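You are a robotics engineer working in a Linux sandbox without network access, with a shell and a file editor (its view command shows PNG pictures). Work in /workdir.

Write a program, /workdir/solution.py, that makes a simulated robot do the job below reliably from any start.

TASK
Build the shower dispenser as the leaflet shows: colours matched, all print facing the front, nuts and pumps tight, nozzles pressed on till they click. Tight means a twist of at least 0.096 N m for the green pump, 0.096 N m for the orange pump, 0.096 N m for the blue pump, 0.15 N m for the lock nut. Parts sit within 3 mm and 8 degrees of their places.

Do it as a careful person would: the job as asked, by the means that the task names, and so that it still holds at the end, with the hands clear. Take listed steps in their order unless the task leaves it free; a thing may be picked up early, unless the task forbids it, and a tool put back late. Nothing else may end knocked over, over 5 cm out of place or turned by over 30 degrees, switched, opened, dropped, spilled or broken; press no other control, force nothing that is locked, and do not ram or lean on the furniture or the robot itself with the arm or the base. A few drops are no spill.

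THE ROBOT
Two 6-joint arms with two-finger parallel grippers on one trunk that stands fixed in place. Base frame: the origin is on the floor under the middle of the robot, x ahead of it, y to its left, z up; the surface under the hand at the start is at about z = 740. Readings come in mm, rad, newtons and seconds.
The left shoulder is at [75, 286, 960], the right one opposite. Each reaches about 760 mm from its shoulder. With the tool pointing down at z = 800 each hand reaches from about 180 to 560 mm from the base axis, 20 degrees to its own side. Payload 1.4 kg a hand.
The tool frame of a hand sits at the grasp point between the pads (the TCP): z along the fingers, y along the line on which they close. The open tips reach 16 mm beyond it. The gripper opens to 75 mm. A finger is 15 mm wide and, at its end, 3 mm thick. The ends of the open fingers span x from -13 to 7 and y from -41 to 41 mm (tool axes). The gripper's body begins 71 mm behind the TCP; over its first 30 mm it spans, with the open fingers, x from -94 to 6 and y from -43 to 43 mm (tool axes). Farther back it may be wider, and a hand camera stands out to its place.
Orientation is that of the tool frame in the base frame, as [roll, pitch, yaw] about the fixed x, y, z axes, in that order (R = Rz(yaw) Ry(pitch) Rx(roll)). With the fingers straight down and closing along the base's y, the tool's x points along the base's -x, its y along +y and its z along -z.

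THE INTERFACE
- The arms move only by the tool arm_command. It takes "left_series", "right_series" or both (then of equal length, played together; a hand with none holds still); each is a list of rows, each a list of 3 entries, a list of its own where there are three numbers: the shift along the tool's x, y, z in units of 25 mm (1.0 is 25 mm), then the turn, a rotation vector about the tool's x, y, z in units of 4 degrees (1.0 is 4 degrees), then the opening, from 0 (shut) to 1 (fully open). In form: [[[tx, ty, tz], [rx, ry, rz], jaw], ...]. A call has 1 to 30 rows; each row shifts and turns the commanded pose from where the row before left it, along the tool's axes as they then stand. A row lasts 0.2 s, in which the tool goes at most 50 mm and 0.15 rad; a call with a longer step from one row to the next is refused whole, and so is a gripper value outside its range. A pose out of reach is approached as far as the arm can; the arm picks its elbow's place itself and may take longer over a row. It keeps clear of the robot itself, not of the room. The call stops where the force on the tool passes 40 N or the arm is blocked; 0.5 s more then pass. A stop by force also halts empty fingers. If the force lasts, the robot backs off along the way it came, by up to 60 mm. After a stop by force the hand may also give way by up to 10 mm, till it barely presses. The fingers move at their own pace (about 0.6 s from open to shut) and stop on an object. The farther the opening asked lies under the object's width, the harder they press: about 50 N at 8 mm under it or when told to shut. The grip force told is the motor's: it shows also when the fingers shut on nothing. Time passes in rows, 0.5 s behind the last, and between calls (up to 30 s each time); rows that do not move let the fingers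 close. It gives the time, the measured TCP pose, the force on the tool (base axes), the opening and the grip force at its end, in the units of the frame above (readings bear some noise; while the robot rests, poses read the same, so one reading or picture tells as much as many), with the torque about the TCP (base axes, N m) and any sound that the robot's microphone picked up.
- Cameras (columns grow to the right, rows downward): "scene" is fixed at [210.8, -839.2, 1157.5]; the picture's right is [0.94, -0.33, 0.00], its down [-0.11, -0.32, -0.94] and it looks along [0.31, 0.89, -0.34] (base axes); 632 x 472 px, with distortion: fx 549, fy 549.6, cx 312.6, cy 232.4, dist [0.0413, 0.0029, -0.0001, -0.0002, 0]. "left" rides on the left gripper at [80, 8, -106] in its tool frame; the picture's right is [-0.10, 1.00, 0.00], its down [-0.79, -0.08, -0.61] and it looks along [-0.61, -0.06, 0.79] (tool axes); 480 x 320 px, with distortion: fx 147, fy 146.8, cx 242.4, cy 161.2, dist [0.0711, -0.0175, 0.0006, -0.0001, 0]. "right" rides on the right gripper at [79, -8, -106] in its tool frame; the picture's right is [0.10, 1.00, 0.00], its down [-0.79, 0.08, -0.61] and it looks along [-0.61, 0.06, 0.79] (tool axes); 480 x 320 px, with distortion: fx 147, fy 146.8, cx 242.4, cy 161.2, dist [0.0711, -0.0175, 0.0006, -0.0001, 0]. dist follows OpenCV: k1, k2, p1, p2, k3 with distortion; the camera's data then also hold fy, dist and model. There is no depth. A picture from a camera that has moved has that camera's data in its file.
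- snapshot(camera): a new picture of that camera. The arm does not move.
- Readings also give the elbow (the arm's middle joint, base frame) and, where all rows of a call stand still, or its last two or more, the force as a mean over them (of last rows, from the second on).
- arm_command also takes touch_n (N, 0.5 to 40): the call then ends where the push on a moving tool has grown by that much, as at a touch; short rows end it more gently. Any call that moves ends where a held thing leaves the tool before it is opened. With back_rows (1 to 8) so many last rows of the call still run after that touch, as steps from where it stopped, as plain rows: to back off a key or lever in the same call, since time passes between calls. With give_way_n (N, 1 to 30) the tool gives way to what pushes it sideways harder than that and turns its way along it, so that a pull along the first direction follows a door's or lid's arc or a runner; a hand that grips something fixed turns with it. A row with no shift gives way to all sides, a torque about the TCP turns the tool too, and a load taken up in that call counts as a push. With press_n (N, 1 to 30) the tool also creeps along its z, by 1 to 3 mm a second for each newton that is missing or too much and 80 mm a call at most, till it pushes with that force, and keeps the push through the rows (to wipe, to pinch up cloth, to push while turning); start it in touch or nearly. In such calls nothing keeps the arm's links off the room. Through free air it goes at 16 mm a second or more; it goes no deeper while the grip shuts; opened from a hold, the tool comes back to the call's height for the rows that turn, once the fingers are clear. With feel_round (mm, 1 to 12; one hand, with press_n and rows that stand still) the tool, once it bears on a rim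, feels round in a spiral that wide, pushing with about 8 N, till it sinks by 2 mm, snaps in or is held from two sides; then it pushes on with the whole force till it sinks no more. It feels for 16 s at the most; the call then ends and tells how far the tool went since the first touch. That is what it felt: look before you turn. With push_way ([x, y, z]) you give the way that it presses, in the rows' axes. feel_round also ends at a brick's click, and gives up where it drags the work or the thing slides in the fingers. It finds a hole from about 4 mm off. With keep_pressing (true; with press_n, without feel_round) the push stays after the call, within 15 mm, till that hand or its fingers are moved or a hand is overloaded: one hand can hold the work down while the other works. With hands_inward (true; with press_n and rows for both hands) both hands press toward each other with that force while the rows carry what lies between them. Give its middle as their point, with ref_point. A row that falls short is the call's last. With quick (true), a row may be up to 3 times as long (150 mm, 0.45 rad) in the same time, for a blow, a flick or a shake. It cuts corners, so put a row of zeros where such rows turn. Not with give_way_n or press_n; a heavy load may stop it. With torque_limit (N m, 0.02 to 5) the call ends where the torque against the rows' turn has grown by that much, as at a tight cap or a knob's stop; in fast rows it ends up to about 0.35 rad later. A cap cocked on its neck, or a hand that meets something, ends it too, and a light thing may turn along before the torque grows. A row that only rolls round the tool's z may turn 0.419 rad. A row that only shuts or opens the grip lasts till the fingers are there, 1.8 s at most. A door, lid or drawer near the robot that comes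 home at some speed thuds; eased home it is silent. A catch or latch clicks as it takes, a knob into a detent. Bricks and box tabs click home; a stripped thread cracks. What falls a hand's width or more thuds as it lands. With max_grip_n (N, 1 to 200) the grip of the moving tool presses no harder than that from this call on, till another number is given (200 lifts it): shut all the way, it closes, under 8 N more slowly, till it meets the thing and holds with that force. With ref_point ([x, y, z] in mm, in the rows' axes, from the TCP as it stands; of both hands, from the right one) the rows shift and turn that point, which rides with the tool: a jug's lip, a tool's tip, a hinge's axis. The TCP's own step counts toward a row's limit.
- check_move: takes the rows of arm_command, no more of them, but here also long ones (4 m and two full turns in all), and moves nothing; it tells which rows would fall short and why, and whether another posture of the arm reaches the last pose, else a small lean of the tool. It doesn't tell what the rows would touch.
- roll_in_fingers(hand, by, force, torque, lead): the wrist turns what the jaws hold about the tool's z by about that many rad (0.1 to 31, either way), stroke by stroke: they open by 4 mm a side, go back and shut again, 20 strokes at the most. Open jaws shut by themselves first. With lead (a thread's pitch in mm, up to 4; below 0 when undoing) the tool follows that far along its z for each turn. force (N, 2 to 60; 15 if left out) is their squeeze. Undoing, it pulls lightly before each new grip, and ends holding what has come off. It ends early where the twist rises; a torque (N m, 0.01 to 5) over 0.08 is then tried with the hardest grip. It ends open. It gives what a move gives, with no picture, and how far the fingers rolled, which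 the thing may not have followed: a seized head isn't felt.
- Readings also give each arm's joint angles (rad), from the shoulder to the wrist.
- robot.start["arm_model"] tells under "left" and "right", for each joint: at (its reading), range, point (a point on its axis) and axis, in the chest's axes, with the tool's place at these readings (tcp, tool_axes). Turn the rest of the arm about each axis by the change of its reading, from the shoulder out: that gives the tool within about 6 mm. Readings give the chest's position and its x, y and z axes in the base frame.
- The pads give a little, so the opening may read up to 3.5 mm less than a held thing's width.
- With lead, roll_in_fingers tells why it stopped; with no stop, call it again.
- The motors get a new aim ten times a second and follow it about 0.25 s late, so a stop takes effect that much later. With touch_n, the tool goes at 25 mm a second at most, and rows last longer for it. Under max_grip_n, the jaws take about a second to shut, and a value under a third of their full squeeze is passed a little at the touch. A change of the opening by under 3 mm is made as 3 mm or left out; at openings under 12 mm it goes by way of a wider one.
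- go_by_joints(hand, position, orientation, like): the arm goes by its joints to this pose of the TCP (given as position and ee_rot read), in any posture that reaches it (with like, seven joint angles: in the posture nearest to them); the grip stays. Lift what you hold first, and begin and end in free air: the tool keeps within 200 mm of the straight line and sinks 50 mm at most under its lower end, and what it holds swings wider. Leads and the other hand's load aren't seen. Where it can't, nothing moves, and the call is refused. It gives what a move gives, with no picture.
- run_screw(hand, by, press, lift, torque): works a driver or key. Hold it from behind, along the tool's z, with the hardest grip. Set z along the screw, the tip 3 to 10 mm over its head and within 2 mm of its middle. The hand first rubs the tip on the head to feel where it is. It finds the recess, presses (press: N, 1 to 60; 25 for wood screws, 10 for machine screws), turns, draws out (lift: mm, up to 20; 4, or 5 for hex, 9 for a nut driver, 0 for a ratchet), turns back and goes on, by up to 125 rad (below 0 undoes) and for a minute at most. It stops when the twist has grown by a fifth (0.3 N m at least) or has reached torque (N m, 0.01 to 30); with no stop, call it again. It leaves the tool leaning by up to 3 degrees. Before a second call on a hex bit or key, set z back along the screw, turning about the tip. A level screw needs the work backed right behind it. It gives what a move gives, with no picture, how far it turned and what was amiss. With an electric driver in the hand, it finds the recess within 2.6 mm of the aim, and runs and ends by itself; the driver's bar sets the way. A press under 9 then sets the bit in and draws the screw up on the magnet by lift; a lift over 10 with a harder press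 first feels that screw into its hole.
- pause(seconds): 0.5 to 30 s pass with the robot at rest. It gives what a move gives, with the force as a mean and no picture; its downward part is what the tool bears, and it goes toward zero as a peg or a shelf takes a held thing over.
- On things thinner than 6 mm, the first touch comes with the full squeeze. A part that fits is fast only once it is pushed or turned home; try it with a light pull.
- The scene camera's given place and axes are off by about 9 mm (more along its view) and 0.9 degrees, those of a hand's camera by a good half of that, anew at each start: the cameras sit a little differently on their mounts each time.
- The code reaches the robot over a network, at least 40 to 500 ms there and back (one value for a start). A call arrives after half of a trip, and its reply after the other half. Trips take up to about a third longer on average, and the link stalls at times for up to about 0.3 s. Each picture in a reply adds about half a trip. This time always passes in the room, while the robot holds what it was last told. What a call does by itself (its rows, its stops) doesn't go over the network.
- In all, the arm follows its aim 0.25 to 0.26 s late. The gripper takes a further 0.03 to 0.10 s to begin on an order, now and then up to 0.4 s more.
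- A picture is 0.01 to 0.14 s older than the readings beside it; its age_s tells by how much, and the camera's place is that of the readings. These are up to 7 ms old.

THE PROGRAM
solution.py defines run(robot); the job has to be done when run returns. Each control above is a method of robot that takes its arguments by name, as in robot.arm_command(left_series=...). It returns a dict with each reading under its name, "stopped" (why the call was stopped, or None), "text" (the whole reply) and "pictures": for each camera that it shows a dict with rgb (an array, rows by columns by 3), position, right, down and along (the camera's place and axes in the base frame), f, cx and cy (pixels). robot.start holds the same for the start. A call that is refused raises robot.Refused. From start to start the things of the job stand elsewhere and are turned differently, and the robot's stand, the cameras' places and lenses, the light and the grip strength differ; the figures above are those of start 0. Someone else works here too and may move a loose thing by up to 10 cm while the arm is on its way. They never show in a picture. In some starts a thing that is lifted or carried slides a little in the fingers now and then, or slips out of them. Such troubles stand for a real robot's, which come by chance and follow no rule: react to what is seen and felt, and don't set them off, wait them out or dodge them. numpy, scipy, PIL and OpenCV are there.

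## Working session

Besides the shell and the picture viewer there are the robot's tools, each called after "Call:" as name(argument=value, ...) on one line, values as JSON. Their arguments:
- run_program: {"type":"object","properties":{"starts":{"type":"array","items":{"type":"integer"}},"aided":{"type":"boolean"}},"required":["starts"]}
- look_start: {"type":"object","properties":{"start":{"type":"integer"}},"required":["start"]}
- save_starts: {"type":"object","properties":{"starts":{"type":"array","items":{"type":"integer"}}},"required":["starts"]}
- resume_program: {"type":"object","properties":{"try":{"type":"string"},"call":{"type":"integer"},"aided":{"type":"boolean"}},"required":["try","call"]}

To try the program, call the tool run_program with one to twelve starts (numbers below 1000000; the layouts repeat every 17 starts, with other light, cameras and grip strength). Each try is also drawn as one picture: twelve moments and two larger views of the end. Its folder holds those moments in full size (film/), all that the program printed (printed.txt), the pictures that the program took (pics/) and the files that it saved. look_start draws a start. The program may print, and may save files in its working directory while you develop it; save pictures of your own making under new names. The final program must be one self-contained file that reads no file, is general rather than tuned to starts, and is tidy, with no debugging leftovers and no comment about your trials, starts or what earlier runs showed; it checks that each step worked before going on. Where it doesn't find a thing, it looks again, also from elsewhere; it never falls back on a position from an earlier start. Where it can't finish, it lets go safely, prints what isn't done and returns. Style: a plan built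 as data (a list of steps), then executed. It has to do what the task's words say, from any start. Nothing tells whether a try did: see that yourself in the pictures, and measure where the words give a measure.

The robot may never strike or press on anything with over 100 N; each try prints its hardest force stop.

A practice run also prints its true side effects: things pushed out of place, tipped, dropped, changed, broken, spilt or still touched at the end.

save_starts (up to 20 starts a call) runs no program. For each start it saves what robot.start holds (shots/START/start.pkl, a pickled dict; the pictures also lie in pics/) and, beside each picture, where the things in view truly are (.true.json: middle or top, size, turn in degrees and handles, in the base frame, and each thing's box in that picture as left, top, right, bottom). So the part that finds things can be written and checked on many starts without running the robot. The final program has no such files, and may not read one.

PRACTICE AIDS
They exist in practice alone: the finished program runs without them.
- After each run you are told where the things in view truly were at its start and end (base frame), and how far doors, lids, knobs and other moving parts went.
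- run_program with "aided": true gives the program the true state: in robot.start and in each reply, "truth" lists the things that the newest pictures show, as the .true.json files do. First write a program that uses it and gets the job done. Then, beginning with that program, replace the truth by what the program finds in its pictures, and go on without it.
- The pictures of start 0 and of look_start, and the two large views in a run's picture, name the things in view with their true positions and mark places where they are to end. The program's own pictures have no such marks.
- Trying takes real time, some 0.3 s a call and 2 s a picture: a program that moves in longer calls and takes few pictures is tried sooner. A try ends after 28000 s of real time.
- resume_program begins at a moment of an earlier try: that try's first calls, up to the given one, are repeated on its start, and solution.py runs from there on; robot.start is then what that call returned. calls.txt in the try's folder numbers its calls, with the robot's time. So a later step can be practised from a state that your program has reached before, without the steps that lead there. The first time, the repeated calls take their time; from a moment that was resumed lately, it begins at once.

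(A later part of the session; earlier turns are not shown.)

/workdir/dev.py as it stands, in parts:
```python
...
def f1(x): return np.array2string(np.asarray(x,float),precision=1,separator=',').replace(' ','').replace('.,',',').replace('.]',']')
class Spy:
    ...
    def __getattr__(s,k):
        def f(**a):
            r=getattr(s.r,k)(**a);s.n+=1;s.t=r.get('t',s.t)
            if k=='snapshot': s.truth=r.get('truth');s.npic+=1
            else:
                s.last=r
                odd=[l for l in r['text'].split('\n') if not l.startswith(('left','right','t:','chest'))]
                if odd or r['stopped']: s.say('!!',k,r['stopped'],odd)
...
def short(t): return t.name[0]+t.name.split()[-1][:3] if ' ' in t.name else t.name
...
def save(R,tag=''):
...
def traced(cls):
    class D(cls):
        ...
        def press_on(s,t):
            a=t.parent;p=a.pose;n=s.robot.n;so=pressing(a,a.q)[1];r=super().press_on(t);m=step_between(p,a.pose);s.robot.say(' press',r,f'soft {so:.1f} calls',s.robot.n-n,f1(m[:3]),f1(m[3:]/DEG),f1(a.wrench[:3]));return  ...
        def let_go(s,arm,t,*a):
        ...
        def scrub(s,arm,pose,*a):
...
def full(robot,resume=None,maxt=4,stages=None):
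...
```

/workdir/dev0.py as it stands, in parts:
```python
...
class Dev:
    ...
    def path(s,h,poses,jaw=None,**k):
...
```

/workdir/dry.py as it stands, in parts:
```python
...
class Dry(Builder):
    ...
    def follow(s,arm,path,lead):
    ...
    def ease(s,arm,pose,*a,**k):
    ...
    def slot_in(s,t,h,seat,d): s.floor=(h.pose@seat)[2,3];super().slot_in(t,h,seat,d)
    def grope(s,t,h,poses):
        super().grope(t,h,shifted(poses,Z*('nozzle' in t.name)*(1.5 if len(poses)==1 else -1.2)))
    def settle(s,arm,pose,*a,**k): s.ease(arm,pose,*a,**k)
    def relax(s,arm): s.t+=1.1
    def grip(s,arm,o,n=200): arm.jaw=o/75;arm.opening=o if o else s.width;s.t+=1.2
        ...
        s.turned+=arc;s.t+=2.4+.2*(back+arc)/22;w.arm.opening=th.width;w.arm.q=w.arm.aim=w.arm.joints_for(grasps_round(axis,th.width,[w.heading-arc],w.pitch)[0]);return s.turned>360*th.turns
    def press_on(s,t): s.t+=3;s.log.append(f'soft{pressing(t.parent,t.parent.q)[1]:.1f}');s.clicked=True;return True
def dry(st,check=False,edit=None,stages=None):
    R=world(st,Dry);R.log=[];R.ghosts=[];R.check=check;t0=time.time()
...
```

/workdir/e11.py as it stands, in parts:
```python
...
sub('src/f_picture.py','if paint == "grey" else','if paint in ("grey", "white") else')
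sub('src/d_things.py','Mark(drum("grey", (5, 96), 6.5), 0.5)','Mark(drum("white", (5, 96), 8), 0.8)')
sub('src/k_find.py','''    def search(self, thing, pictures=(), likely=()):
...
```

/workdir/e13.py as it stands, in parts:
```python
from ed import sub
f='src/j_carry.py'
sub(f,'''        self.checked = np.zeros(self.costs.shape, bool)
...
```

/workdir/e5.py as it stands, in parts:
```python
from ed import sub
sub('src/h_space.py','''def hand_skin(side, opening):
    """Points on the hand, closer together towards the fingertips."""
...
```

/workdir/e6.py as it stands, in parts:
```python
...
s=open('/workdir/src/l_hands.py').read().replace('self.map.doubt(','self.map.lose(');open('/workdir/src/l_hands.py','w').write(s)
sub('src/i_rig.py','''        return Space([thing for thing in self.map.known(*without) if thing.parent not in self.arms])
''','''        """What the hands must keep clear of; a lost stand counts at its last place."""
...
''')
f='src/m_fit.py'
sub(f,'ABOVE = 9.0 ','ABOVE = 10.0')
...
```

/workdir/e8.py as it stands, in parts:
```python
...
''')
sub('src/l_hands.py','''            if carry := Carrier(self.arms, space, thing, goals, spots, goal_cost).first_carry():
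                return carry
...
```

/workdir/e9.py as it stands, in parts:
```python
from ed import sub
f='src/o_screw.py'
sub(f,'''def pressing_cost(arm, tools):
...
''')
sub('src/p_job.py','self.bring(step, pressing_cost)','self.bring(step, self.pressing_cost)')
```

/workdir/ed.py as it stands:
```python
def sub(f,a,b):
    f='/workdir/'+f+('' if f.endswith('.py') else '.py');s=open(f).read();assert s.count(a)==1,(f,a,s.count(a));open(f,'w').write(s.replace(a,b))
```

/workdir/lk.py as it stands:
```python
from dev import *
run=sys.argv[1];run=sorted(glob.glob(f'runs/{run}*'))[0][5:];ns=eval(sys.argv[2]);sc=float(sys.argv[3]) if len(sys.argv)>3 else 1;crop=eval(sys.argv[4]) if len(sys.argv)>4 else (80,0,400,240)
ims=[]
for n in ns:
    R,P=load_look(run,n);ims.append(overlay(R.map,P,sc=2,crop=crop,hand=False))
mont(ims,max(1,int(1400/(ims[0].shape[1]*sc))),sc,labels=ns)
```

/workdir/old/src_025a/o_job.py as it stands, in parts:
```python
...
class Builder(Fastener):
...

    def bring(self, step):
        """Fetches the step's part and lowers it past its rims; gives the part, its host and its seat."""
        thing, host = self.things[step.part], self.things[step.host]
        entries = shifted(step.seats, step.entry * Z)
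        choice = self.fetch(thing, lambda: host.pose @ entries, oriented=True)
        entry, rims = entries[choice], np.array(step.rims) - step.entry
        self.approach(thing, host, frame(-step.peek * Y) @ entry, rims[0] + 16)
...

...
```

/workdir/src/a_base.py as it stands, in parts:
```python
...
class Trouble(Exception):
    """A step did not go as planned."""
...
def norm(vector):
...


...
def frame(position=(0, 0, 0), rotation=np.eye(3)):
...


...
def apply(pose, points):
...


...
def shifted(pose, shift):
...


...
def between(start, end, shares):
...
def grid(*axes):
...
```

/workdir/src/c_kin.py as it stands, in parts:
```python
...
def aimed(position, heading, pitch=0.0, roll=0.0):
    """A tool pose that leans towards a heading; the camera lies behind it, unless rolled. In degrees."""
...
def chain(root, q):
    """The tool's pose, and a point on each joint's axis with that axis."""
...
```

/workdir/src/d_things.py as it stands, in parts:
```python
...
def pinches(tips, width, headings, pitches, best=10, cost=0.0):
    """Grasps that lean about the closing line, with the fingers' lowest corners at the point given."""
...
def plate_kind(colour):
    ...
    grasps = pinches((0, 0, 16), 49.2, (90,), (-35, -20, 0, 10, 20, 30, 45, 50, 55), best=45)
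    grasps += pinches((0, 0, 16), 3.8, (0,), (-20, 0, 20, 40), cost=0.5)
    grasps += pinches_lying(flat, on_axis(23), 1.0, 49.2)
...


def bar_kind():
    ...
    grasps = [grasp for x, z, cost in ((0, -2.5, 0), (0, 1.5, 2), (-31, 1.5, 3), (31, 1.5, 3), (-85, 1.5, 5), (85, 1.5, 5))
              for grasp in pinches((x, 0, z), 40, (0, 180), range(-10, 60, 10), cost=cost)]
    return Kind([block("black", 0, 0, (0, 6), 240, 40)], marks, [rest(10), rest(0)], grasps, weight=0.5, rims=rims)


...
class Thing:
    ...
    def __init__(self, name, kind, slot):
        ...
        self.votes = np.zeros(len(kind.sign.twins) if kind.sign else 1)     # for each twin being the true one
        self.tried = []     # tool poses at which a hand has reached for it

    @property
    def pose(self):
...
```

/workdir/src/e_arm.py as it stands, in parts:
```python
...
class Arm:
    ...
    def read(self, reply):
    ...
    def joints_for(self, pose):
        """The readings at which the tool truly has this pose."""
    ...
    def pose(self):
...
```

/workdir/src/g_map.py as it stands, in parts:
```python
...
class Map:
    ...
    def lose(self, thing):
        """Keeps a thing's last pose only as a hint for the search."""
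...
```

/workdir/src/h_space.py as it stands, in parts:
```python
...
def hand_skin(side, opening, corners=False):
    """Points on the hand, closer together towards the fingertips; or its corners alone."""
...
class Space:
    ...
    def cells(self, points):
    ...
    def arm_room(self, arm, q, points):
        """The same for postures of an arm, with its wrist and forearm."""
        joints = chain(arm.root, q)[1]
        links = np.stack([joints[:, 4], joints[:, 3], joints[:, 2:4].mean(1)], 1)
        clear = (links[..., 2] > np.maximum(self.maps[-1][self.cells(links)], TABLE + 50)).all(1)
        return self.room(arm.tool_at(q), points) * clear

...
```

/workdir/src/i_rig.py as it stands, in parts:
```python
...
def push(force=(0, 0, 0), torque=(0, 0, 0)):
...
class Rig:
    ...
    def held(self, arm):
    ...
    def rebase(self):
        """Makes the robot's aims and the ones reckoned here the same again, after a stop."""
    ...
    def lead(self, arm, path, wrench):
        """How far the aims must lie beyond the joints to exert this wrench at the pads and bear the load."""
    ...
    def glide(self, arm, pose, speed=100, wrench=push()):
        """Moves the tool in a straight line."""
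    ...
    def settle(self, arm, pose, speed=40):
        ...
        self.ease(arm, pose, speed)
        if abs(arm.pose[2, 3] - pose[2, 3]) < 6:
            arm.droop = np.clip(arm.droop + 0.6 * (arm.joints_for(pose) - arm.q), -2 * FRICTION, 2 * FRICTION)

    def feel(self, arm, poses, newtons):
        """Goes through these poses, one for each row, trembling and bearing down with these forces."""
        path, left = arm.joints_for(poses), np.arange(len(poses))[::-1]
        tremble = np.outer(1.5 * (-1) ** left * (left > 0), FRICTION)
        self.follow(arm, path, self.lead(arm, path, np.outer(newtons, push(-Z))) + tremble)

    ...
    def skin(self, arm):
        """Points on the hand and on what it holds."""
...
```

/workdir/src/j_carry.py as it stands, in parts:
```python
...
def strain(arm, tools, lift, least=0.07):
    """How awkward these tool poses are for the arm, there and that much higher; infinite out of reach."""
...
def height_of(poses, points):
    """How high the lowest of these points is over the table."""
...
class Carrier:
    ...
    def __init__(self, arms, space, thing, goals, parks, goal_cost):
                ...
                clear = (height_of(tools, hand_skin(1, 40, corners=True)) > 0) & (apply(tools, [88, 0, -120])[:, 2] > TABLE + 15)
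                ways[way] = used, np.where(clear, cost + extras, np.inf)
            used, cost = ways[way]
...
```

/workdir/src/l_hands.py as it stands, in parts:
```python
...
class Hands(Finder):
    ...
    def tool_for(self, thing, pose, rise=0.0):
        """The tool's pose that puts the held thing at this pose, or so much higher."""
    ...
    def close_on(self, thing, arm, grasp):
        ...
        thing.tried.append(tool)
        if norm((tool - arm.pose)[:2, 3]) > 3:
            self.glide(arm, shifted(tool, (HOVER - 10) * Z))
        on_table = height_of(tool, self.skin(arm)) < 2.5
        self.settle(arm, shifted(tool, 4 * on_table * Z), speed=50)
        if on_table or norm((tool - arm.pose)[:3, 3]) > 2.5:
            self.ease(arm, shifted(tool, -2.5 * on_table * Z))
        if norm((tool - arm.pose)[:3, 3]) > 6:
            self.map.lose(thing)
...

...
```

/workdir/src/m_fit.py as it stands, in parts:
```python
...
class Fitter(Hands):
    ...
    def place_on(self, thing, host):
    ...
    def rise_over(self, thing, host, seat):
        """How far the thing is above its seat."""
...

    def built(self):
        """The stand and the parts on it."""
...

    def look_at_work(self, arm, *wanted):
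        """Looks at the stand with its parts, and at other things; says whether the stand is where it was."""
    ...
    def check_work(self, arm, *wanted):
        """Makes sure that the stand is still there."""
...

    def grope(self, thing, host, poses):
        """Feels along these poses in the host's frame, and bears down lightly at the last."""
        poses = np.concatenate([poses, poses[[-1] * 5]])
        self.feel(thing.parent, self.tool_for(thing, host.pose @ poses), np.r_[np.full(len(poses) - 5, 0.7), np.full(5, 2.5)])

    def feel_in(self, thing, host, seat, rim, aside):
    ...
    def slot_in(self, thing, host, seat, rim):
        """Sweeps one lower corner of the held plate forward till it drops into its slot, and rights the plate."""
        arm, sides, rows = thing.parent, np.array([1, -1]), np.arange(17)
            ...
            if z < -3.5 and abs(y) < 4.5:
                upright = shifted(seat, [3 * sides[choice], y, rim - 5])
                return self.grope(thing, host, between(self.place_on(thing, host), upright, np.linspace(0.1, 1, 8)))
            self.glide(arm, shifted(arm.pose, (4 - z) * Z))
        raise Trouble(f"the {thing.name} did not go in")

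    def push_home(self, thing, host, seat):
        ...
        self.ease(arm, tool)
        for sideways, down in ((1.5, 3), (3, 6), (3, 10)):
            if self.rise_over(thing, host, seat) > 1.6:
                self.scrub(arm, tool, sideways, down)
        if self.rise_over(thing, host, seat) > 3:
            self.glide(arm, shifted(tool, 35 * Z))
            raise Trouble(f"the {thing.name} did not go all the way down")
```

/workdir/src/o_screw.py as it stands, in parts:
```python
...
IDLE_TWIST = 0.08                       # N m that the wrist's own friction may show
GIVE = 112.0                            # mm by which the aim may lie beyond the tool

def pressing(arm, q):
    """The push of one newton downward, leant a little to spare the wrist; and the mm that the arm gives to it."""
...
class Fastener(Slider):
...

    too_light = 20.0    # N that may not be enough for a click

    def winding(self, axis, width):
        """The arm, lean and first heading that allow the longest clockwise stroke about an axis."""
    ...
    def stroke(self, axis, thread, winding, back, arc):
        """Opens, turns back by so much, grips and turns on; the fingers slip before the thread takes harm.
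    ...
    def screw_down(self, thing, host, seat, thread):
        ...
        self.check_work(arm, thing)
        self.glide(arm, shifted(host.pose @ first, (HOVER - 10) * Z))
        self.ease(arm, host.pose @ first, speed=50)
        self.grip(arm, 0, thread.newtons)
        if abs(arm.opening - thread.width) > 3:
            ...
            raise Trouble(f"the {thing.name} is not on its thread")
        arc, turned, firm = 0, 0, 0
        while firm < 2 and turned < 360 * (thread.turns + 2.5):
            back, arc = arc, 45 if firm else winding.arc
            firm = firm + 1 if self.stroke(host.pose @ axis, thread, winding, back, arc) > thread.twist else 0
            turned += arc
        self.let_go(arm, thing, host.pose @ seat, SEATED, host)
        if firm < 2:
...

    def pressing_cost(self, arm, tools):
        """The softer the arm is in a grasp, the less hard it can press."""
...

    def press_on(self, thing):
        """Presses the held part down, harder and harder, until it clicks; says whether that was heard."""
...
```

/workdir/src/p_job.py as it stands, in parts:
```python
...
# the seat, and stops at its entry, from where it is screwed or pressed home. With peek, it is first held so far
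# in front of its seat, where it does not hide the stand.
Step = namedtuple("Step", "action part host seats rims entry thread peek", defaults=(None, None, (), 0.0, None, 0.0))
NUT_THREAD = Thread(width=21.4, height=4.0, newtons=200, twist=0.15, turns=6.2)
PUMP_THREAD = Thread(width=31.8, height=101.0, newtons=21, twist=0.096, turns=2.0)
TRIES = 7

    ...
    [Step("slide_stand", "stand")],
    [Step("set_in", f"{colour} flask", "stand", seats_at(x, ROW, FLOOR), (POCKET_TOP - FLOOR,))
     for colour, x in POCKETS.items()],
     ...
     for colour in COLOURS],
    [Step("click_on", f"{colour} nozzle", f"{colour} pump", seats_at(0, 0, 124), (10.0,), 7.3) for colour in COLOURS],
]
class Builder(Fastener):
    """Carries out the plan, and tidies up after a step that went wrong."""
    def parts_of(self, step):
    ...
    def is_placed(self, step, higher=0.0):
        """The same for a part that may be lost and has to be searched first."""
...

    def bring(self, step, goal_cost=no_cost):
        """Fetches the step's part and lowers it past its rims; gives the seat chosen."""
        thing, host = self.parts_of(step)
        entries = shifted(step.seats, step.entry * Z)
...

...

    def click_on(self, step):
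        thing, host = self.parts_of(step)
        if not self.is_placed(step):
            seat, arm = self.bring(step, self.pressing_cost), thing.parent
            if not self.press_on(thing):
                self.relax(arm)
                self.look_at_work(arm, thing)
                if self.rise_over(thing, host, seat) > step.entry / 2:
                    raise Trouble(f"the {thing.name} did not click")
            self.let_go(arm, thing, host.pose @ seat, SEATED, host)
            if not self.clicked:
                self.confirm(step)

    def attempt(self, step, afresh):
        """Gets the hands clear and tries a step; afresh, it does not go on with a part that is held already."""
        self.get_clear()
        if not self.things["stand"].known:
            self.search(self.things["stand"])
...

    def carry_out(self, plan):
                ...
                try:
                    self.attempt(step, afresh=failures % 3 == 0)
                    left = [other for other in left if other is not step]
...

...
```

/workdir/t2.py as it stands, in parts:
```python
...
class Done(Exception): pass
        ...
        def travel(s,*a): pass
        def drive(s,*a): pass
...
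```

```bash
cd /workdir; python3 lk.py 025_start1035 "[46,48,61,65]" 0.5 "(0,0,480,320)"; python3 - <<'E'
from PIL import Image
a=Image.open('/workdir/v/m.png');b=Image.open('/workdir/shots/15/pics/000_scene.png').crop((80,100,440,380)).resize((540,420))
c=Image.new('RGB',(a.width+540,a.height));c.paste(a,(0,0));c.paste(b,(a.width,0));c.save('/workdir/v/m.png')
E
python3 -c "
import json
for t in json.load(open('/workdir/shots/15/pics/000_scene.true.json')): 
    if 'flask' in t['name'] or 'plate' in t['name']: print({k:v for k,v in t.items() if k!='box'})
" 2>&1 | cut -c1-200
```

```text
Traceback (most recent call last):
  File "<string>", line 4, in <module>
    if 'flask' in t['name'] or 'plate' in t['name']: print({k:v for k,v in t.items() if k!='box'})
                  ~^^^^^^^^
TypeError: string indices must be integers, not 'str'
```

View /workdir/v/m.png

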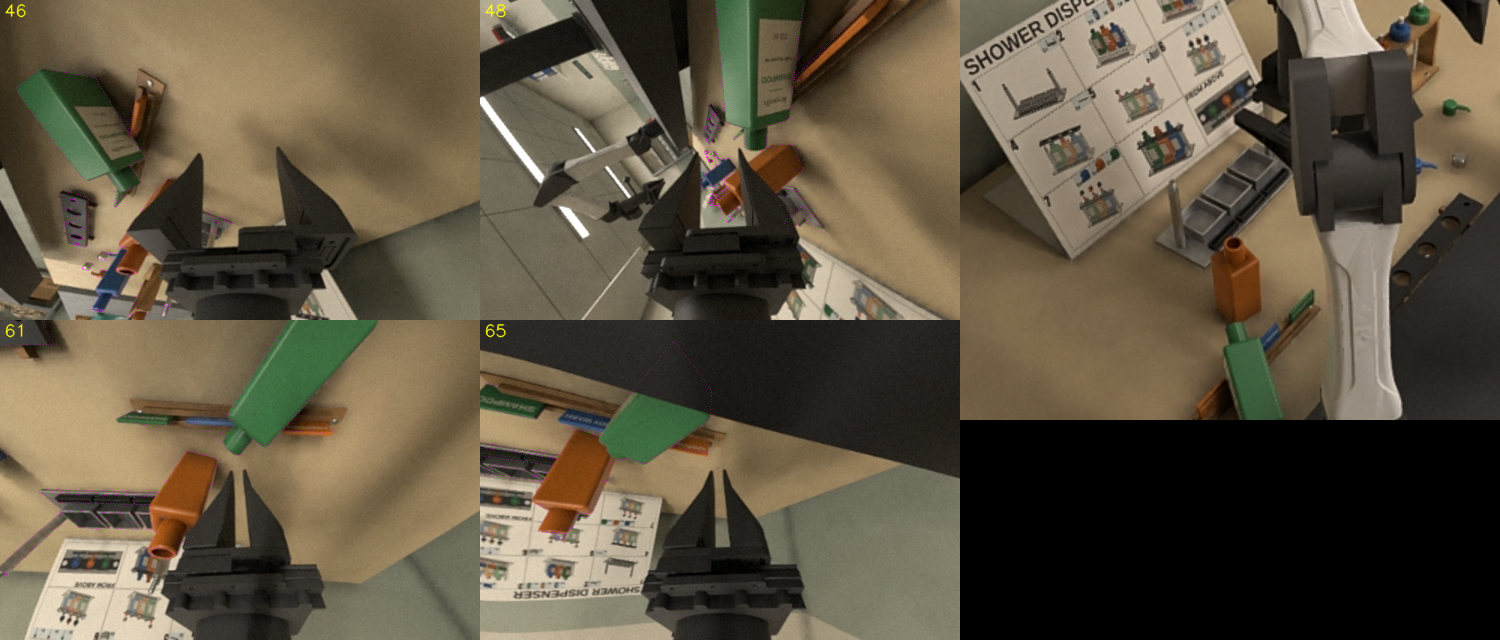

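```bash
cd /workdir; cat > e15.py <<'E'
from ed import sub
# platform in read space
sub('src/h_space','''        """The same for postures of an arm, with its wrist and forearm."""
        joints = chain(arm.root, q)[1]
        links = np.stack([joints[:, 4], joints[:, 3], joints[:, 2:4].mean(1)], 1)
        clear = (links[..., 2] > np.maximum(self.maps[-1][self.cells(links)], TABLE + 50)).all(1)
        return''','''        """The same for postures of an arm, with its wrist and forearm; the robot shuns its platform by its own readings."""
        tools, joints, _ = chain(arm.root, q)
        links = np.stack([joints[:, 4], joints[:, 3], joints[:, 2:4].mean(1)], 1)
        clear = (links[..., 2] > np.maximum(self.maps[-1][self.cells(links)], TABLE + 50)).all(1)
        near = clear & (tools[:, 0, 3] < PLATFORM_EDGE + 200) & (tools[:, 2, 3] < PLATFORM_TOP + 60)
        placed = apply(tools[near].astype(np.float32), points)
        clear[near] = ((placed[..., 0] > PLATFORM_EDGE + 5) | (placed[..., 2] > PLATFORM_TOP + 5)).all(1)
        return''')
sub('src/d_things','''range(-10, 60, 10), cost=cost)]
''','''range(-10, 60, 10), cost=cost)]
    grasps += [grasp for y in (-15.7, 15.7) for grasp in pinches((0, y, 0.5), 8.6, (0, 180), (10, 20, 30), cost=2)]    # by a hole
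''')
sub('src/d_things','''    grasps += pinches((0, 0, 16), 3.8,''','''    grasps += pinches((0, -2, 22), 49.2, (90,), (30, 45, 55), best=45, cost=3)
    grasps += pinches((0, 0, 16), 3.8,''')
sub('src/j_carry','''                ways[way] = used, np.where(clear, cost + extras, np.inf)''','''                level = np.abs(tools[:, 2, 1]) < 0.35       # the fingers come from above, one on each side
                ways[way] = used, np.where(clear & level, cost + extras, np.inf)''')
# rig
sub('src/i_rig','''        if abs(arm.pose[2, 3] - pose[2, 3]) < 6:
''','''        if -10 < arm.pose[2, 3] - pose[2, 3] < 6:
''')
sub('src/i_rig','''    def feel(self, arm, poses, newtons):
        """Goes through these poses, one for each row, trembling and bearing down with these forces."""''','''    def come_down(self, arm, pose):
        """Comes down on a pose from close above it, in two goes if the first falls short."""
        if norm((pose - arm.pose)[:2, 3]) > 3:
            self.glide(arm, frame([*pose[:2, 3], arm.pose[2, 3] - 10], pose[:3, :3]))
        self.settle(arm, pose, speed=50)
        if norm((pose - arm.pose)[:3, 3]) > 2.5:
            self.settle(arm, pose)

    def feel(self, arm, poses, forces):
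        """Goes through these poses, one for each row, trembling and pushing with these forces."""''')
sub('src/i_rig','np.outer(newtons, push(-Z))) + tremble)','np.c_[forces, 0 * forces]) + tremble)')
sub('src/l_hands','''        if norm((tool - arm.pose)[:2, 3]) > 3:
            self.glide(arm, shifted(tool, (HOVER - 10) * Z))
        on_table = height_of(tool, self.skin(arm)) < 2.5
        self.settle(arm, shifted(tool, 4 * on_table * Z), speed=50)
        if on_table or norm((tool - arm.pose)[:3, 3]) > 2.5:
            self.ease(arm, shifted(tool, -2.5 * on_table * Z))
        if norm((tool - arm.pose)[:3, 3]) > 6:''','''        on_table = height_of(tool, self.skin(arm)) < 2.5
        self.come_down(arm, shifted(tool, 4 * on_table * Z))
        if on_table:
            self.ease(arm, shifted(tool, -2.5 * Z))
        if norm((tool - arm.pose)[:3, 3]) > 7:''')
# fitting
sub('src/m_fit','''    def grope(self, thing, host, poses):
        """Feels along these poses in the host's frame, and bears down lightly at the last."""
        poses = np.concatenate([poses, poses[[-1] * 5]])
        self.feel(thing.parent, self.tool_for(thing, host.pose @ poses), np.r_[np.full(len(poses) - 5, 0.7), np.full(5, 2.5)])
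''','''    def grope(self, thing, host, poses, along=0.0):
        """Feels along these poses in the host's frame, pushing so hard along its x; bears down lightly at the last."""
        rows, count = np.arange(len(poses) + 5), len(poses)
        forces = np.outer(np.interp(rows, [-1, 3, count + 1, count + 4], [0, along, along, 0]), host.pose[:3, 0])
        forces -= np.outer(np.where(rows < count, 0.7, 2.5), Z)
        self.feel(thing.parent, self.tool_for(thing, host.pose @ poses[np.minimum(rows, count - 1)]), forces)
''')
sub('src/m_fit','''        """Sweeps one lower corner of the held plate forward till it drops into its slot, and rights the plate."""''',
'''        """Sweeps one lower corner of the held plate into its slot, slides it to the slot's end and rights the plate."""''')
sub('src/m_fit','''                upright = shifted(seat, [3 * sides[choice], y, rim - 5])
                return self.grope(thing, host, between(self.place_on(thing, host), upright, np.linspace(0.1, 1, 8)))
            self.glide(arm, shifted(arm.pose, (4 - z) * Z))
''','''                at_end = shifted(choices[choice], [4 * sides[choice], y, -3.5])
                poses = between(at_end, shifted(seat, [0, y, rim - 5]), np.interp(np.arange(15), [6, 14], [0, 1]))
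                self.grope(thing, host, poses, along=1.6 * sides[choice])
                if self.rise_over(thing, host, seat) < rim - 2.2:
                    return
            self.glide(arm, shifted(arm.pose, (rim + 8 - self.rise_over(thing, host, seat)) * Z))
''')
sub('src/m_fit','''        for sideways, down in ((1.5, 3), (3, 6), (3, 10)):
            if self.rise_over(thing, host, seat) > 1.6:
                self.scrub(arm, tool, sideways, down)
        if self.rise_over(thing, host, seat) > 3:
''','''        for sideways, down in ((1.5, 3), (3, 6), (3, 10)):
            if self.rise_over(thing, host, seat) > 1.6:
                self.scrub(arm, tool, sideways, down)
                self.look_at_work(arm, thing)
        if not self.is_over(thing, host, seat, 3):
''')
sub('src/m_fit','''    def built(self):''','''    def is_over(self, thing, host, seat, rise):
        """Whether the thing is right above its seat, by no more than this."""
        return self.rise_over(thing, host, seat) < rise and norm((self.place_on(thing, host) - seat)[:2, 3]) < 5.5

    def built(self):''')
# screwing, pressing
sub('src/o_screw','''    too_light = 20.0    # N that may not be enough for a click

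''','')
sub('src/o_screw','''        self.glide(arm, shifted(host.pose @ first, (HOVER - 10) * Z))
        self.ease(arm, host.pose @ first, speed=50)
''','''        self.come_down(arm, host.pose @ first)
''')
sub('src/o_screw','''        arc, turned, firm = 0, 0, 0
''','''        arc, turned, firm, lower = 0, 0, 0, 0.0
''')
sub('src/o_screw','''            firm = firm + 1 if self.stroke(host.pose @ axis, thread, winding, back, arc) > thread.twist else 0
            turned += arc
''','''            twist = self.stroke(shifted(host.pose @ axis, -lower * Z), thread, winding, back, arc)
            lower = np.clip(lower + 0.5 * (arm.pose - host.pose @ first)[2, 3], -5, 6)
            turned, firm = turned + arc, firm + 1 if twist > thread.twist else 0
''')
s=open('src/o_screw.py').read();i=s.index('    def pressing_cost')
open('src/o_screw.py','w').write(s[:i]+'''    def press(self, arm):
        """Presses down, harder and harder as far as the arm's give allows, until it clicks; says whether it did."""
        path, force, self.clicked = np.tile(arm.q, (4, 1)), 0, False
        wrench, softness = pressing(arm, arm.q)
        with contextlib.suppress(Stopped):
            for newtons in np.unique(np.minimum([14, 20, 26, 33, 42], GIVE / softness)):
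                if not self.clicked:
                    self.follow(arm, path, self.lead(arm, path, np.outer(np.linspace(force, newtons, 5)[1:], wrench)))
                    force = newtons
        self.relax(arm)
        return self.clicked

    def press_on_top(self, thing):
        """Presses on a part's top with shut fingers, in the posture in which an arm is stiffest."""
        heading, pitch = grid(ALL_ROUND, range(0, 35, 5)).T
        tools = aimed(thing.kind.corners[:, 2].max() * Z, heading, pitch) @ frame(-TIP)
        placed, space, choices = thing.pose @ tools, self.space(thing), []
        for arm in self.arms:
            q = arm.joints_for(placed)
            costs = pressing(arm, q)[1] + 0.05 * strain(arm, placed, 20, least=0.05)
            costs[space.arm_room(arm, q, hand_skin(arm.side, 0)) < 6] = np.inf
            choices.append((costs.min(), arm, tools[costs.argmin()]))
        cost, arm, tool = min(choices, key=lambda choice: choice[0])
        if not np.isfinite(cost):
            raise Trouble(f"no hand can press on the {thing.name}")
        self.travel(arm, arm.joints_for(shifted(thing.pose @ tool, 20 * Z)))
        self.check_work(arm, thing)
        self.grip(arm, 0, 20)
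        self.come_down(arm, shifted(thing.pose @ tool, 6 * Z))
        self.ease(arm, shifted(thing.pose @ tool, -4 * Z))
        clicked = self.press(arm)
        self.glide(arm, shifted(thing.pose @ tool, 18 * Z))
        return clicked
''')
sub('src/o_screw','''GIVE = 112.0 ''','''TIP = np.array([6.0, 0, 16])            # the lowest edge of the shut fingers
GIVE = 112.0 ''')
# job
sub('src/p_job','''# in front of its seat, where it does not hide the stand.
Step = namedtuple("Step", "action part host seats rims entry thread peek", defaults=(None, None, (), 0.0, None, 0.0))''',
'''# in front of its seat, where it does not hide the stand. The hand should lean by no more degrees than lean.
Step = namedtuple("Step", "action part host seats rims entry thread peek lean",
                  defaults=(None, None, (), 0.0, None, 0.0, 60))''')
sub('src/p_job','(POCKET_TOP - FLOOR,))','(POCKET_TOP - FLOOR,), lean=42)')
sub('src/p_job','(10.0,), 7.3) for colour in COLOURS],','(10.0,), 7.3, lean=42)\n     for colour in COLOURS],')
sub('src/p_job','TRIES = 7','TRIES = 10')
sub('src/p_job','''    def bring(self, step, goal_cost=no_cost):
        """Fetches the step's part and lowers it past its rims; gives the seat chosen."""
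''','''    def bring(self, step):
        """Fetches the step's part and lowers it past its rims; gives the seat chosen."""
        def goal_cost(arm, tools):
            return 1.5 * REGRASP_COST * (-tools[:, 2, 2] < np.cos(step.lean * DEG))

''')
s=open('src/p_job.py').read();i=s.index('    def click_on');j=s.index('    def attempt')
open('src/p_job.py','w').write(s[:i]+'''    def click_on(self, step):
        """Presses the part on as it is held, and if that does not make it click, from above."""
        thing, host = self.parts_of(step)
        if not self.is_placed(step, higher=step.entry):
            seat, arm = self.bring(step), thing.parent
            thing.latched = self.press(arm)
            if not thing.latched:
                self.look_at_work(arm, thing)
                if not self.is_over(thing, host, seat, step.entry + 1):
                    raise Trouble(f"the {thing.name} is not on its stem")
            self.let_go(arm, thing, host.pose @ shifted(seat, 3 * (not thing.latched) * Z), SEATED, host)
        thing.latched = thing.latched or self.press_on_top(thing)
        if not thing.latched:
            self.map.lose(thing)
            raise Trouble(f"the {thing.name} did not click")

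'''+s[j:])
sub('src/p_job','afresh=failures % 3 == 0','afresh=failures % 2 == 0')
sub('src/d_things','''        self.tried = []     # tool poses at which a hand has reached for it
''','''        self.tried = []         # tool poses at which a hand has reached for it
        self.latched = False    # whether it was heard to click home
''')
# dev
sub('dev','''        def grope(s,t,h,poses):
            super().grope(t,h,poses)''','''        def grope(s,t,h,poses,**k):
            super().grope(t,h,poses,**k)''')
sub('dev','''        def press_on(s,t):
            a=t.parent;p=a.pose;n=s.robot.n;so=pressing(a,a.q)[1];r=super().press_on(t)''','''        def press_on_top(s,t):
            s.robot.say('press_on_top');r=super().press_on_top(t);s.look_at_work(s.busy,t);return r
        def press(s,a):
            p=a.pose;n=s.robot.n;so=pressing(a,a.q)[1];r=super().press(a)''')
sub('dev',"f1(m[3:]/DEG),f1(a.wrench[:3]));return r","f1(m[3:]/DEG),f1(s.robot.peak));return r")
sub('dev',"                s.last=r\n","                s.peak=max((x[k] for x in (r,s.last or r) for k in('left_wrist_force','right_wrist_force')),key=lambda f:f[2]);s.last=r\n")
E
cp -r src old/src_026; PYTHONPATH=. python3 e15.py; cat dry.py; grep -n "grip(arm, 0\|arm.jaw == 0\|arm.jaw = " src/*.py
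```

```text
# kinematic dry run of the whole job on the true layouts
from lay import *
class Dry(Builder):
    t=0;looks=0;log=None;hits=None;width=0
    def call(s,c,**a): s.t+=.75;return None
    def look(s,arm,*w): s.t+=.4;s.looks+=1;s.fits={t:1 for t in s.things.values()};return True
    def follow(s,arm,path,lead):
        path=np.array(path);n=len(path);s.t+=.75+.2*n
        if leeway(path).min()<0: s.log.append(f'LIMIT{leeway(path).min():.2f}')
        if s.check:
            pts=s.skin(arm)[::3];qs=np.vstack([arm.q,path]);qs=np.vstack([qs[1:],(qs[1:]+qs[:-1])/2]);W=apply(arm.tool_at(qs),pts).reshape(-1,3);nh=len(hand_skin(arm.side,30))//3
            hand=np.tile(np.arange(len(pts))<nh-30,len(qs))
            for th in s.map.known():
                if th.parent is arm: continue
                m=(norm(W-th.middle)<th.kind.radius)&(hand|s.moving)
                if m.any() and (d:=depth_in(th.kind,apply(inverse(th.pose),W[m])))>.3: s.log.append(f'HIT {short(th)} {d:.0f}')
        arm.q=arm.aim=path[-1]
    moving=False;check=False
    def drive(s,*a,**k): s.moving=True;super().drive(*a,**k);s.moving=False
    def ease(s,arm,pose,*a,**k):
        if pose[2,3]<arm.pose[2,3]-1 and (l:=s.held(arm)) and hasattr(s,'floor'): pose=shifted(pose,Z*max(0,s.floor-(pose@l.local)[2,3]))
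        super().ease(arm,pose,*a,**k)
    def insert(s,t,h,seat,d): s.floor=(h.pose@seat)[2,3];super().insert(t,h,seat,d)
    def slot_in(s,t,h,seat,d): s.floor=(h.pose@seat)[2,3];super().slot_in(t,h,seat,d)
    def grope(s,t,h,poses):
        super().grope(t,h,shifted(poses,Z*('nozzle' in t.name)*(1.5 if len(poses)==1 else -1.2)))
    def settle(s,arm,pose,*a,**k): s.ease(arm,pose,*a,**k)
    def relax(s,arm): s.t+=1.1
    def grip(s,arm,o,n=200): arm.jaw=o/75;arm.opening=o if o else s.width;s.t+=1.2
    def close_on(s,t,arm,g):
        s.width=g.width;s.floor=TABLE;T=t.pose@g.pose;s.log.append(f"{short(t)}:{arm.name[0].upper()}{round(np.arccos(-T[2,2])/DEG)}")
        arm.opening=min(g.width+16,75);return super().close_on(t,arm,g)
    def set_down(s,t,p): s.log.append('park');s.floor=p[2,3];super().set_down(t,p)
    def slide_along(s,st,pl): s.ghosts+=list(pose_at(pl[::3]));super().slide_along(st,pl);s.log.append(f'>{f1(st.pose[:2,3].round())}{yaw_of(st.pose)/DEG:.0f}')
    def winding(s,a,w): r=super().winding(a,w);s.log.append(f'w{r.arm.name[0].upper()}{r.pitch}/{r.arc:.0f}');s.turned=0;s.width=w;r.arm.opening=w+16;return r
    def stroke(s,axis,th,w,back,arc):
        s.turned+=arc;s.t+=2.4+.2*(back+arc)/22;w.arm.opening=th.width;w.arm.q=w.arm.aim=w.arm.joints_for(grasps_round(axis,th.width,[w.heading-arc],w.pitch)[0]);return s.turned>360*th.turns
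    def press_on(s,t): s.t+=3;s.log.append(f'soft{pressing(t.parent,t.parent.q)[1]:.1f}');s.clicked=True;return True
def dry(st,check=False,edit=None,stages=None):
    R=world(st,Dry);R.log=[];R.ghosts=[];R.check=check;t0=time.time()
    for a in R.arms: a.q=a.aim=a.resting
    R.astray=False
    for t in R.things.values(): t.votes[0]=2
    if edit: edit(R)
    im0=R
    left=R.carry_out(PLAN[:stages])
    print(st,f'{R.t:.0f}s {R.looks}pics cpu{time.time()-t0:.0f}',*R.log,'LEFT' if left else '',*[s.part for s in left[:1]],flush=True);return R
if __name__=='__main__':
    sts=eval(sys.argv[1]);stages=int(sys.argv[2]);ims=[]
    for st in sts:
        R=dry(st,len(sys.argv)>3,stages=stages);ims.append(draw(R,R.ghosts))
    mont(ims,4,labels=list(sts))
src/i_rig.py:162:        arm.jaw = float(np.clip(opening / 75, 0, 1))
src/l_hands.py:21:        before, arm.jaw = thing.pose, min((grasp.width + 2 * TAKING_GAP) / 75, 1.0)
src/l_hands.py:34:        self.grip(arm, 0)
src/l_hands.py:152:        if not self.held(arm) and arm.jaw == 0:
src/o_screw.py:59:        arm.jaw = 0.0
src/o_screw.py:71:        arm.jaw = (thread.width + 2 * TAKING_GAP) / 75
src/o_screw.py:75:        self.grip(arm, 0, thread.newtons)
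src/o_screw.py:116:        self.grip(arm, 0, 20)
```

```bash
cd /workdir; cat > e16.py <<'E'
from ed import sub
sub('dry','''    def grope(s,t,h,poses):
''','''    def grope(s,t,h,poses,**k):
''')
sub('dry',"""    def press_on(s,t): s.t+=3;s.log.append(f'soft{pressing(t.parent,t.parent.q)[1]:.1f}');s.clicked=True;return True""",
"""    def press(s,a): s.t+=3;s.log.append(f'soft{pressing(a,a.q)[1]:.1f}');s.width=0;return not s.held(a)""")
E
PYTHONPATH=. python3 e16.py; (timeout 560 python3 dry.py "[11,13,15,0,8]" 7 c | grep -v 'attempt [2-9]' | cut -c1-620)
```

```text
11 947s 125pics cpu21 gfla:L25 park stand:L30 >[412,-84]-90 gfla:L25 ofla:L25 bfla:R35 gnam:L20 park gnam:L50 onam:L10 park onam:L45 bnam:L20 park bnam:R45 bar:R20 fnut:R20 wL10/225 snut:R10 wR0/232 gpum:R30 wR10/225 opum:R20 wR0/225 bpum:R20 wR0/225 gnoz:R40 soft5.2 HIT gnoz 4 soft3.3 HIT gnoz 1 onoz:R40 soft5.1 HIT onoz 4 soft2.9 HIT onoz 1 bnoz:R10 soft2.7 HIT bnoz 4 soft2.7 HIT bnoz 1 
13 982s 127pics cpu23 stand:L20 >[426,-42]-61 stand:R10 >[440,-42]-90 gfla:L25 ofla:L25 bfla:R25 gnam:L20 park gnam:L50 onam:L10 park onam:L45 bnam:L20 park bnam:R45 bar:R20 fnut:R30 wL10/225 snut:R10 wR0/232 gpum:R30 wL10/188 opum:R30 wR10/218 bpum:R30 wR0/232 gnoz:R30 soft4.8 HIT gnoz 4 soft3.6 HIT gnoz 1 onoz:R0 park onoz:R20 soft3.6 HIT onoz 4 soft3.5 HIT onoz 1 bnoz:R30 soft4.5 HIT bnoz 4 soft3.1 HIT bnoz 1 
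15 940s 121pics cpu23 stand:R10 >[468,-42]-90 gfla:L25 ofla:R35 bfla:R25 gnam:L10 park gnam:L50 onam:L10 park onam:L45 bnam:L20 park bnam:R45 bar:R20 fnut:R30 wL10/195 snut:R10 wR0/232 gpum:R40 wR30/135 opum:R30 wR20/158 bpum:R30 wR10/218 gnoz:R30 soft5.0 HIT gnoz 4 soft3.9 HIT gnoz 1 onoz:R20 soft3.7 HIT onoz 4 soft3.7 HIT onoz 1 bnoz:R20 soft3.6 HIT bnoz 4 soft3.4 HIT bnoz 1 
0 935s 119pics cpu23 bnoz:R20 park stand:R10 >[510,-28]-128 stand:R10 >[440,-56]-90 gfla:L25 ofla:L35 bfla:L35 gnam:L50 onam:L45 bnam:L45 bar:R10 fnut:R30 wL10/218 snut:R10 wR0/232 gpum:R30 wR20/150 opum:R30 wR10/218 bpum:R30 wR0/232 gnoz:R40 soft5.6 HIT gnoz 4 soft3.7 HIT gnoz 1 onoz:R40 soft6.1 HIT onoz 4 soft3.4 HIT onoz 1 bnoz:R20 park bnoz:R10 soft3.1 HIT bnoz 4 soft3.1 HIT bnoz 1 
8 967s 123pics cpu25 fnut:R10 park bnoz:R10 park stand:L20 >[552,56]-34 stand:L20 >[482,14]-90 gfla:L60 park gfla:L25 ofla:L25 bfla:L42 gnam:L50 onam:L45 bnam:L45 bar:L30 fnut:L20 wL10/225 snut:R20 wR10/202 gpum:R40 wL10/158 opum:R40 wR30/120 bpum:R40 wR20/150 gnoz:R40 soft7.0 HIT gnoz 4 soft3.7 HIT gnoz 1 onoz:R40 soft6.1 HIT onoz 4 soft4.2 HIT onoz 1 bnoz:R30 soft4.9 HIT bnoz 4 soft3.8 HIT bnoz 1 
```

```bash
cd /workdir; cat > x26.py <<'E'
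from dev import *
def run26(robot):
    R=Builder(robot);f=open('log.txt','w',buffering=1)
    for arm in R.arms: R.drive(arm,[arm.resting])
    a=R.arms[1]
    def show(tag,r=None):
        print(tag,'pos',f1(a.pose[:3,3]),'F',f1(a.wrench[:3]),'' if r is None else (r['stopped'],r['t'],[l for l in r['text'].split('\n') if not l.startswith(('left','right','t:','chest'))]),file=f)
    def raw(rows,**k):
        r=robot.arm_command(right_series=rows,**k);a.read(r);R.astray=True;return r
    still=[[0,0,0],[0,0,0],0]
    for mode in ('press','rowsthenpress','keep','over'):
        T=aimed((600,-520,740),-25,25)@frame(-TIP)
        R.travel(a,a.joints_for(shifted(T,40*Z)));R.grip(a,0,20);R.ease(a,shifted(T,-15*Z));show(mode+' touch')
        w,so=pressing(a,a.q);path=np.tile(a.q,(8,1));print('soft',so,file=f)
        try:
            if mode!='press':
                R.follow(a,path,R.lead(a,path,np.outer(np.linspace(0,105/so,9)[1:],w)));show('rows')
            if mode=='over':
                for mm in (115,120,125,130,140):
                    R.follow(a,path[:2],R.lead(a,path[:2],np.outer([mm/so]*2,w)));show(f'rows {mm}')
            else:
                for k in range(3):
                    r=raw([still]*15,press_n=30,**({'keep_pressing':True} if mode=='keep' else {}));show('press_n',r)
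                    if r['stopped']: break
        except Trouble as e: show(str(e))
        try: R.rebase();R.glide(a,shifted(a.pose,50*Z));show('up')
        except Trouble as e: show(str(e))
E
```

```text
(no output)
```

Call:
run_program(starts=[11], aided=true)

```text
start 11: the program ran to its end; ended at 84 s after 38 calls; force stops 0; side effects: none; picture: runs/027_start11/film.png
truly, at the start (base frame, mm): dispenser stand middle [439.0, -151.0, 806.0], turned 165.0 degrees; green flask middle [458.0, 4.0, 805.0], turned 28.0 degrees; green nameplate middle [300.0, 105.0, 758.0], turned -90.0 degrees; orange flask middle [559.0, 324.0, 805.0], turned -73.0 degrees; orange nameplate middle [300.0, 255.0, 758.0], turned -90.0 degrees; blue flask middle [419.0, 123.0, 805.0], turned 85.0 degrees; blue nameplate middle [300.0, 180.0, 758.0], turned -90.0 degrees; lock bar middle [225.0, -100.0, 753.0], turned -90.0 degrees; green pump middle [455.0, -425.0, 817.0], turned -90.0 degrees; green nozzle middle [370.0, -369.0, 749.0], turned -88.0 degrees; orange pump middle [455.0, -315.0, 817.0], turned -90.0 degrees; orange nozzle middle [365.0, -465.0, 749.0], turned -106.0 degrees; blue pump middle [455.0, -370.0, 817.0], turned -90.0 degrees; blue nozzle middle [322.0, -291.0, 749.0], turned -162.0 degrees; lock nut middle [255.0, -278.0, 748.0], turned -64.0 degrees; lock nut middle [300.0, -363.0, 748.0], turned -110.0 degrees
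truly, at the end (base frame, mm): dispenser stand middle [439.0, -151.0, 806.0], turned 165.0 degrees; green flask middle [458.0, 4.0, 805.0], turned 28.0 degrees; green nameplate middle [300.0, 105.0, 758.0], turned -90.0 degrees; orange flask middle [559.0, 324.0, 805.0], turned -73.0 degrees; orange nameplate middle [300.0, 255.0, 758.0], turned -90.0 degrees; blue flask middle [419.0, 123.0, 805.0], turned 85.0 degrees; blue nameplate middle [300.0, 180.0, 758.0], turned -90.0 degrees; lock bar middle [225.0, -100.0, 753.0], turned -90.0 degrees; green pump middle [455.0, -425.0, 817.0], turned -90.0 degrees; green nozzle middle [370.0, -369.0, 749.0], turned -88.0 degrees; orange pump middle [455.0, -315.0, 817.0], turned -90.0 degrees; orange nozzle middle [365.0, -465.0, 749.0], turned -106.0 degrees; blue pump middle [455.0, -370.0, 817.0], turned -90.0 degrees; blue nozzle middle [322.0, -291.0, 749.0], turned -162.0 degrees; lock nut middle [255.0, -278.0, 748.0], turned -64.0 degrees; lock nut middle [300.0, -363.0, 748.0], turned -110.0 degrees
```

```bash
cd /workdir; cut -c1-260 runs/027_start11/log.txt
```

```text
press touch pos [605.5,-522.6,752.6] F [-5,2.4,0.6] 
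soft 6.3295407051200705
press_n pos [606.4,-523.8,751] F [-7.8,2.6,16.9] (None, 24.5, [])
press_n pos [606.5,-523.7,750.8] F [-7.4,3.3,16.9] (None, 25.6, [])
press_n pos [606.4,-523.9,750.6] F [-7.6,3.7,16.3] (None, 26.8, [])
the right arm cannot reach that far pos [606.2,-524.1,754.4] F [1.9,-0.9,1] 
rowsthenpress touch pos [605.9,-522,753.7] F [2.2,-1.2,1.1] 
soft 6.356140870593819
rows pos [604.2,-522.5,749.3] F [-5.4,1.2,13.7] 
press_n pos [605.9,-522.6,747.5] F [-10.2,4.4,28] (None, 42.7, [])
press_n pos [605.8,-522.5,753.2] F [-0.6,-0.1,2.7] ('stopped in row 6 (right hand): the arm was blocked (hand on something outside); the commanded pose is now the measured one', 44.8, ['stops so far: 1', 'stopped in row 6 (right hand): the arm was blocked (han
the right arm cannot reach that far pos [606.3,-522.1,754.2] F [0.1,-1.4,-0.4] 
keep touch pos [604.9,-521.1,785] F [-0.3,0.1,12] 
soft 6.23885831570928
rows pos [603.1,-520,782.4] F [9.9,-5.2,18.4] 
press_n pos [598.1,-518.9,769.5] F [3,-1.8,29.1] (None, 60.5, ['stops so far: 1'])
press_n pos [592.4,-516.9,771.6] F [2.2,0,2.5] ('stopped in row 9 (right hand): the arm was blocked (hand on something outside); the commanded pose is now the measured one', 63.2, ['stops so far: 2', 'stopped in row 9 (right hand): the arm was blocked (hand on
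the right arm cannot reach that far pos [597.3,-519.2,773.4] F [3.8,-0.8,1.2] 
over touch pos [605.4,-523.4,752.8] F [1.4,0,1.8] 
soft 6.346487297397939
rows pos [603.3,-524.3,749.1] F [3.2,0.4,16] 
rows 115 pos [603.4,-523.5,749] F [4.9,-1.8,16.5] 
rows 120 pos [603.9,-522.6,748.5] F [-4.5,1.1,18.2] 
rows 125 pos [603.5,-523.4,748.3] F [-1.5,0.7,18.3] 
rows 130 pos [603.5,-523.1,748.1] F [-0.4,0,19.6] 
rows 140 pos [602.9,-523.5,747.6] F [-2.6,1.7,19.6] 
up pos [603.5,-523.5,794.7] F [3.5,-0.8,-1.7] 
```

```bash
cd /workdir; cat > x26.py <<'E'
from dev import *
def run26(robot):
    R=Builder(robot);f=open('log.txt','w',buffering=1)
    for arm in R.arms: R.drive(arm,[arm.resting])
    a=R.arms[1]
    def show(tag): print(tag,'pos',f1(a.pose[:3,3]),'F',f1(a.wrench[:3]),file=f)
    for rows,inc in ((1,30),(2,30),(4,30),(8,30),(4,60)):
        T=aimed((560,-520,740),-25,25)@frame(-TIP)
        try:
            R.travel(a,a.joints_for(shifted(T,40*Z)));R.grip(a,0,20);R.ease(a,shifted(T,-15*Z));show(f'== {rows} {inc} touch')
            w,so=pressing(a,a.q);path=np.tile(a.q,(rows,1));print('soft',so,file=f)
            for mm in range(inc,220,inc):
                R.follow(a,path,R.lead(a,path,np.outer(np.linspace(mm-inc,mm,rows+1)[1:]/so,w)));show(f'rows {mm} N {mm/so:.0f}')
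            R.relax(a)
        except Trouble as e: show(str(e)[:110])
        try: R.rebase();R.glide(a,shifted(a.pose,40*Z));show('up')
        except Trouble as e: show(str(e))
E
```

```text
(no output)
```

Call:
run_program(starts=[11])

```text
start 11: the program ran to its end; ended at 152 s after 64 calls; force stops 0; side effects: none; picture: runs/028_start11/film.png
truly, at the start (base frame, mm): dispenser stand middle [439.0, -151.0, 806.0], turned 165.0 degrees; green flask middle [458.0, 4.0, 805.0], turned 28.0 degrees; green nameplate middle [300.0, 105.0, 758.0], turned -90.0 degrees; orange flask middle [559.0, 324.0, 805.0], turned -73.0 degrees; orange nameplate middle [300.0, 255.0, 758.0], turned -90.0 degrees; blue flask middle [419.0, 123.0, 805.0], turned 85.0 degrees; blue nameplate middle [300.0, 180.0, 758.0], turned -90.0 degrees; lock bar middle [225.0, -100.0, 753.0], turned -90.0 degrees; green pump middle [455.0, -425.0, 817.0], turned -90.0 degrees; green nozzle middle [370.0, -369.0, 749.0], turned -88.0 degrees; orange pump middle [455.0, -315.0, 817.0], turned -90.0 degrees; orange nozzle middle [365.0, -465.0, 749.0], turned -106.0 degrees; blue pump middle [455.0, -370.0, 817.0], turned -90.0 degrees; blue nozzle middle [322.0, -291.0, 749.0], turned -162.0 degrees; lock nut middle [255.0, -278.0, 748.0], turned -64.0 degrees; lock nut middle [300.0, -363.0, 748.0], turned -110.0 degrees
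truly, at the end (base frame, mm): dispenser stand middle [439.0, -151.0, 806.0], turned 165.0 degrees; green flask middle [458.0, 4.0, 805.0], turned 28.0 degrees; green nameplate middle [300.0, 105.0, 758.0], turned -90.0 degrees; orange flask middle [559.0, 324.0, 805.0], turned -73.0 degrees; orange nameplate middle [300.0, 255.0, 758.0], turned -90.0 degrees; blue flask middle [419.0, 123.0, 805.0], turned 85.0 degrees; blue nameplate middle [300.0, 180.0, 758.0], turned -90.0 degrees; lock bar middle [225.0, -100.0, 753.0], turned -90.0 degrees; green pump middle [455.0, -425.0, 817.0], turned -90.0 degrees; green nozzle middle [370.0, -369.0, 749.0], turned -88.0 degrees; orange pump middle [455.0, -315.0, 817.0], turned -90.0 degrees; orange nozzle middle [365.0, -465.0, 749.0], turned -106.0 degrees; blue pump middle [455.0, -370.0, 817.0], turned -90.0 degrees; blue nozzle middle [322.0, -291.0, 749.0], turned -162.0 degrees; lock nut middle [255.0, -278.0, 748.0], turned -64.0 degrees; lock nut middle [300.0, -363.0, 748.0], turned -110.0 degrees
```

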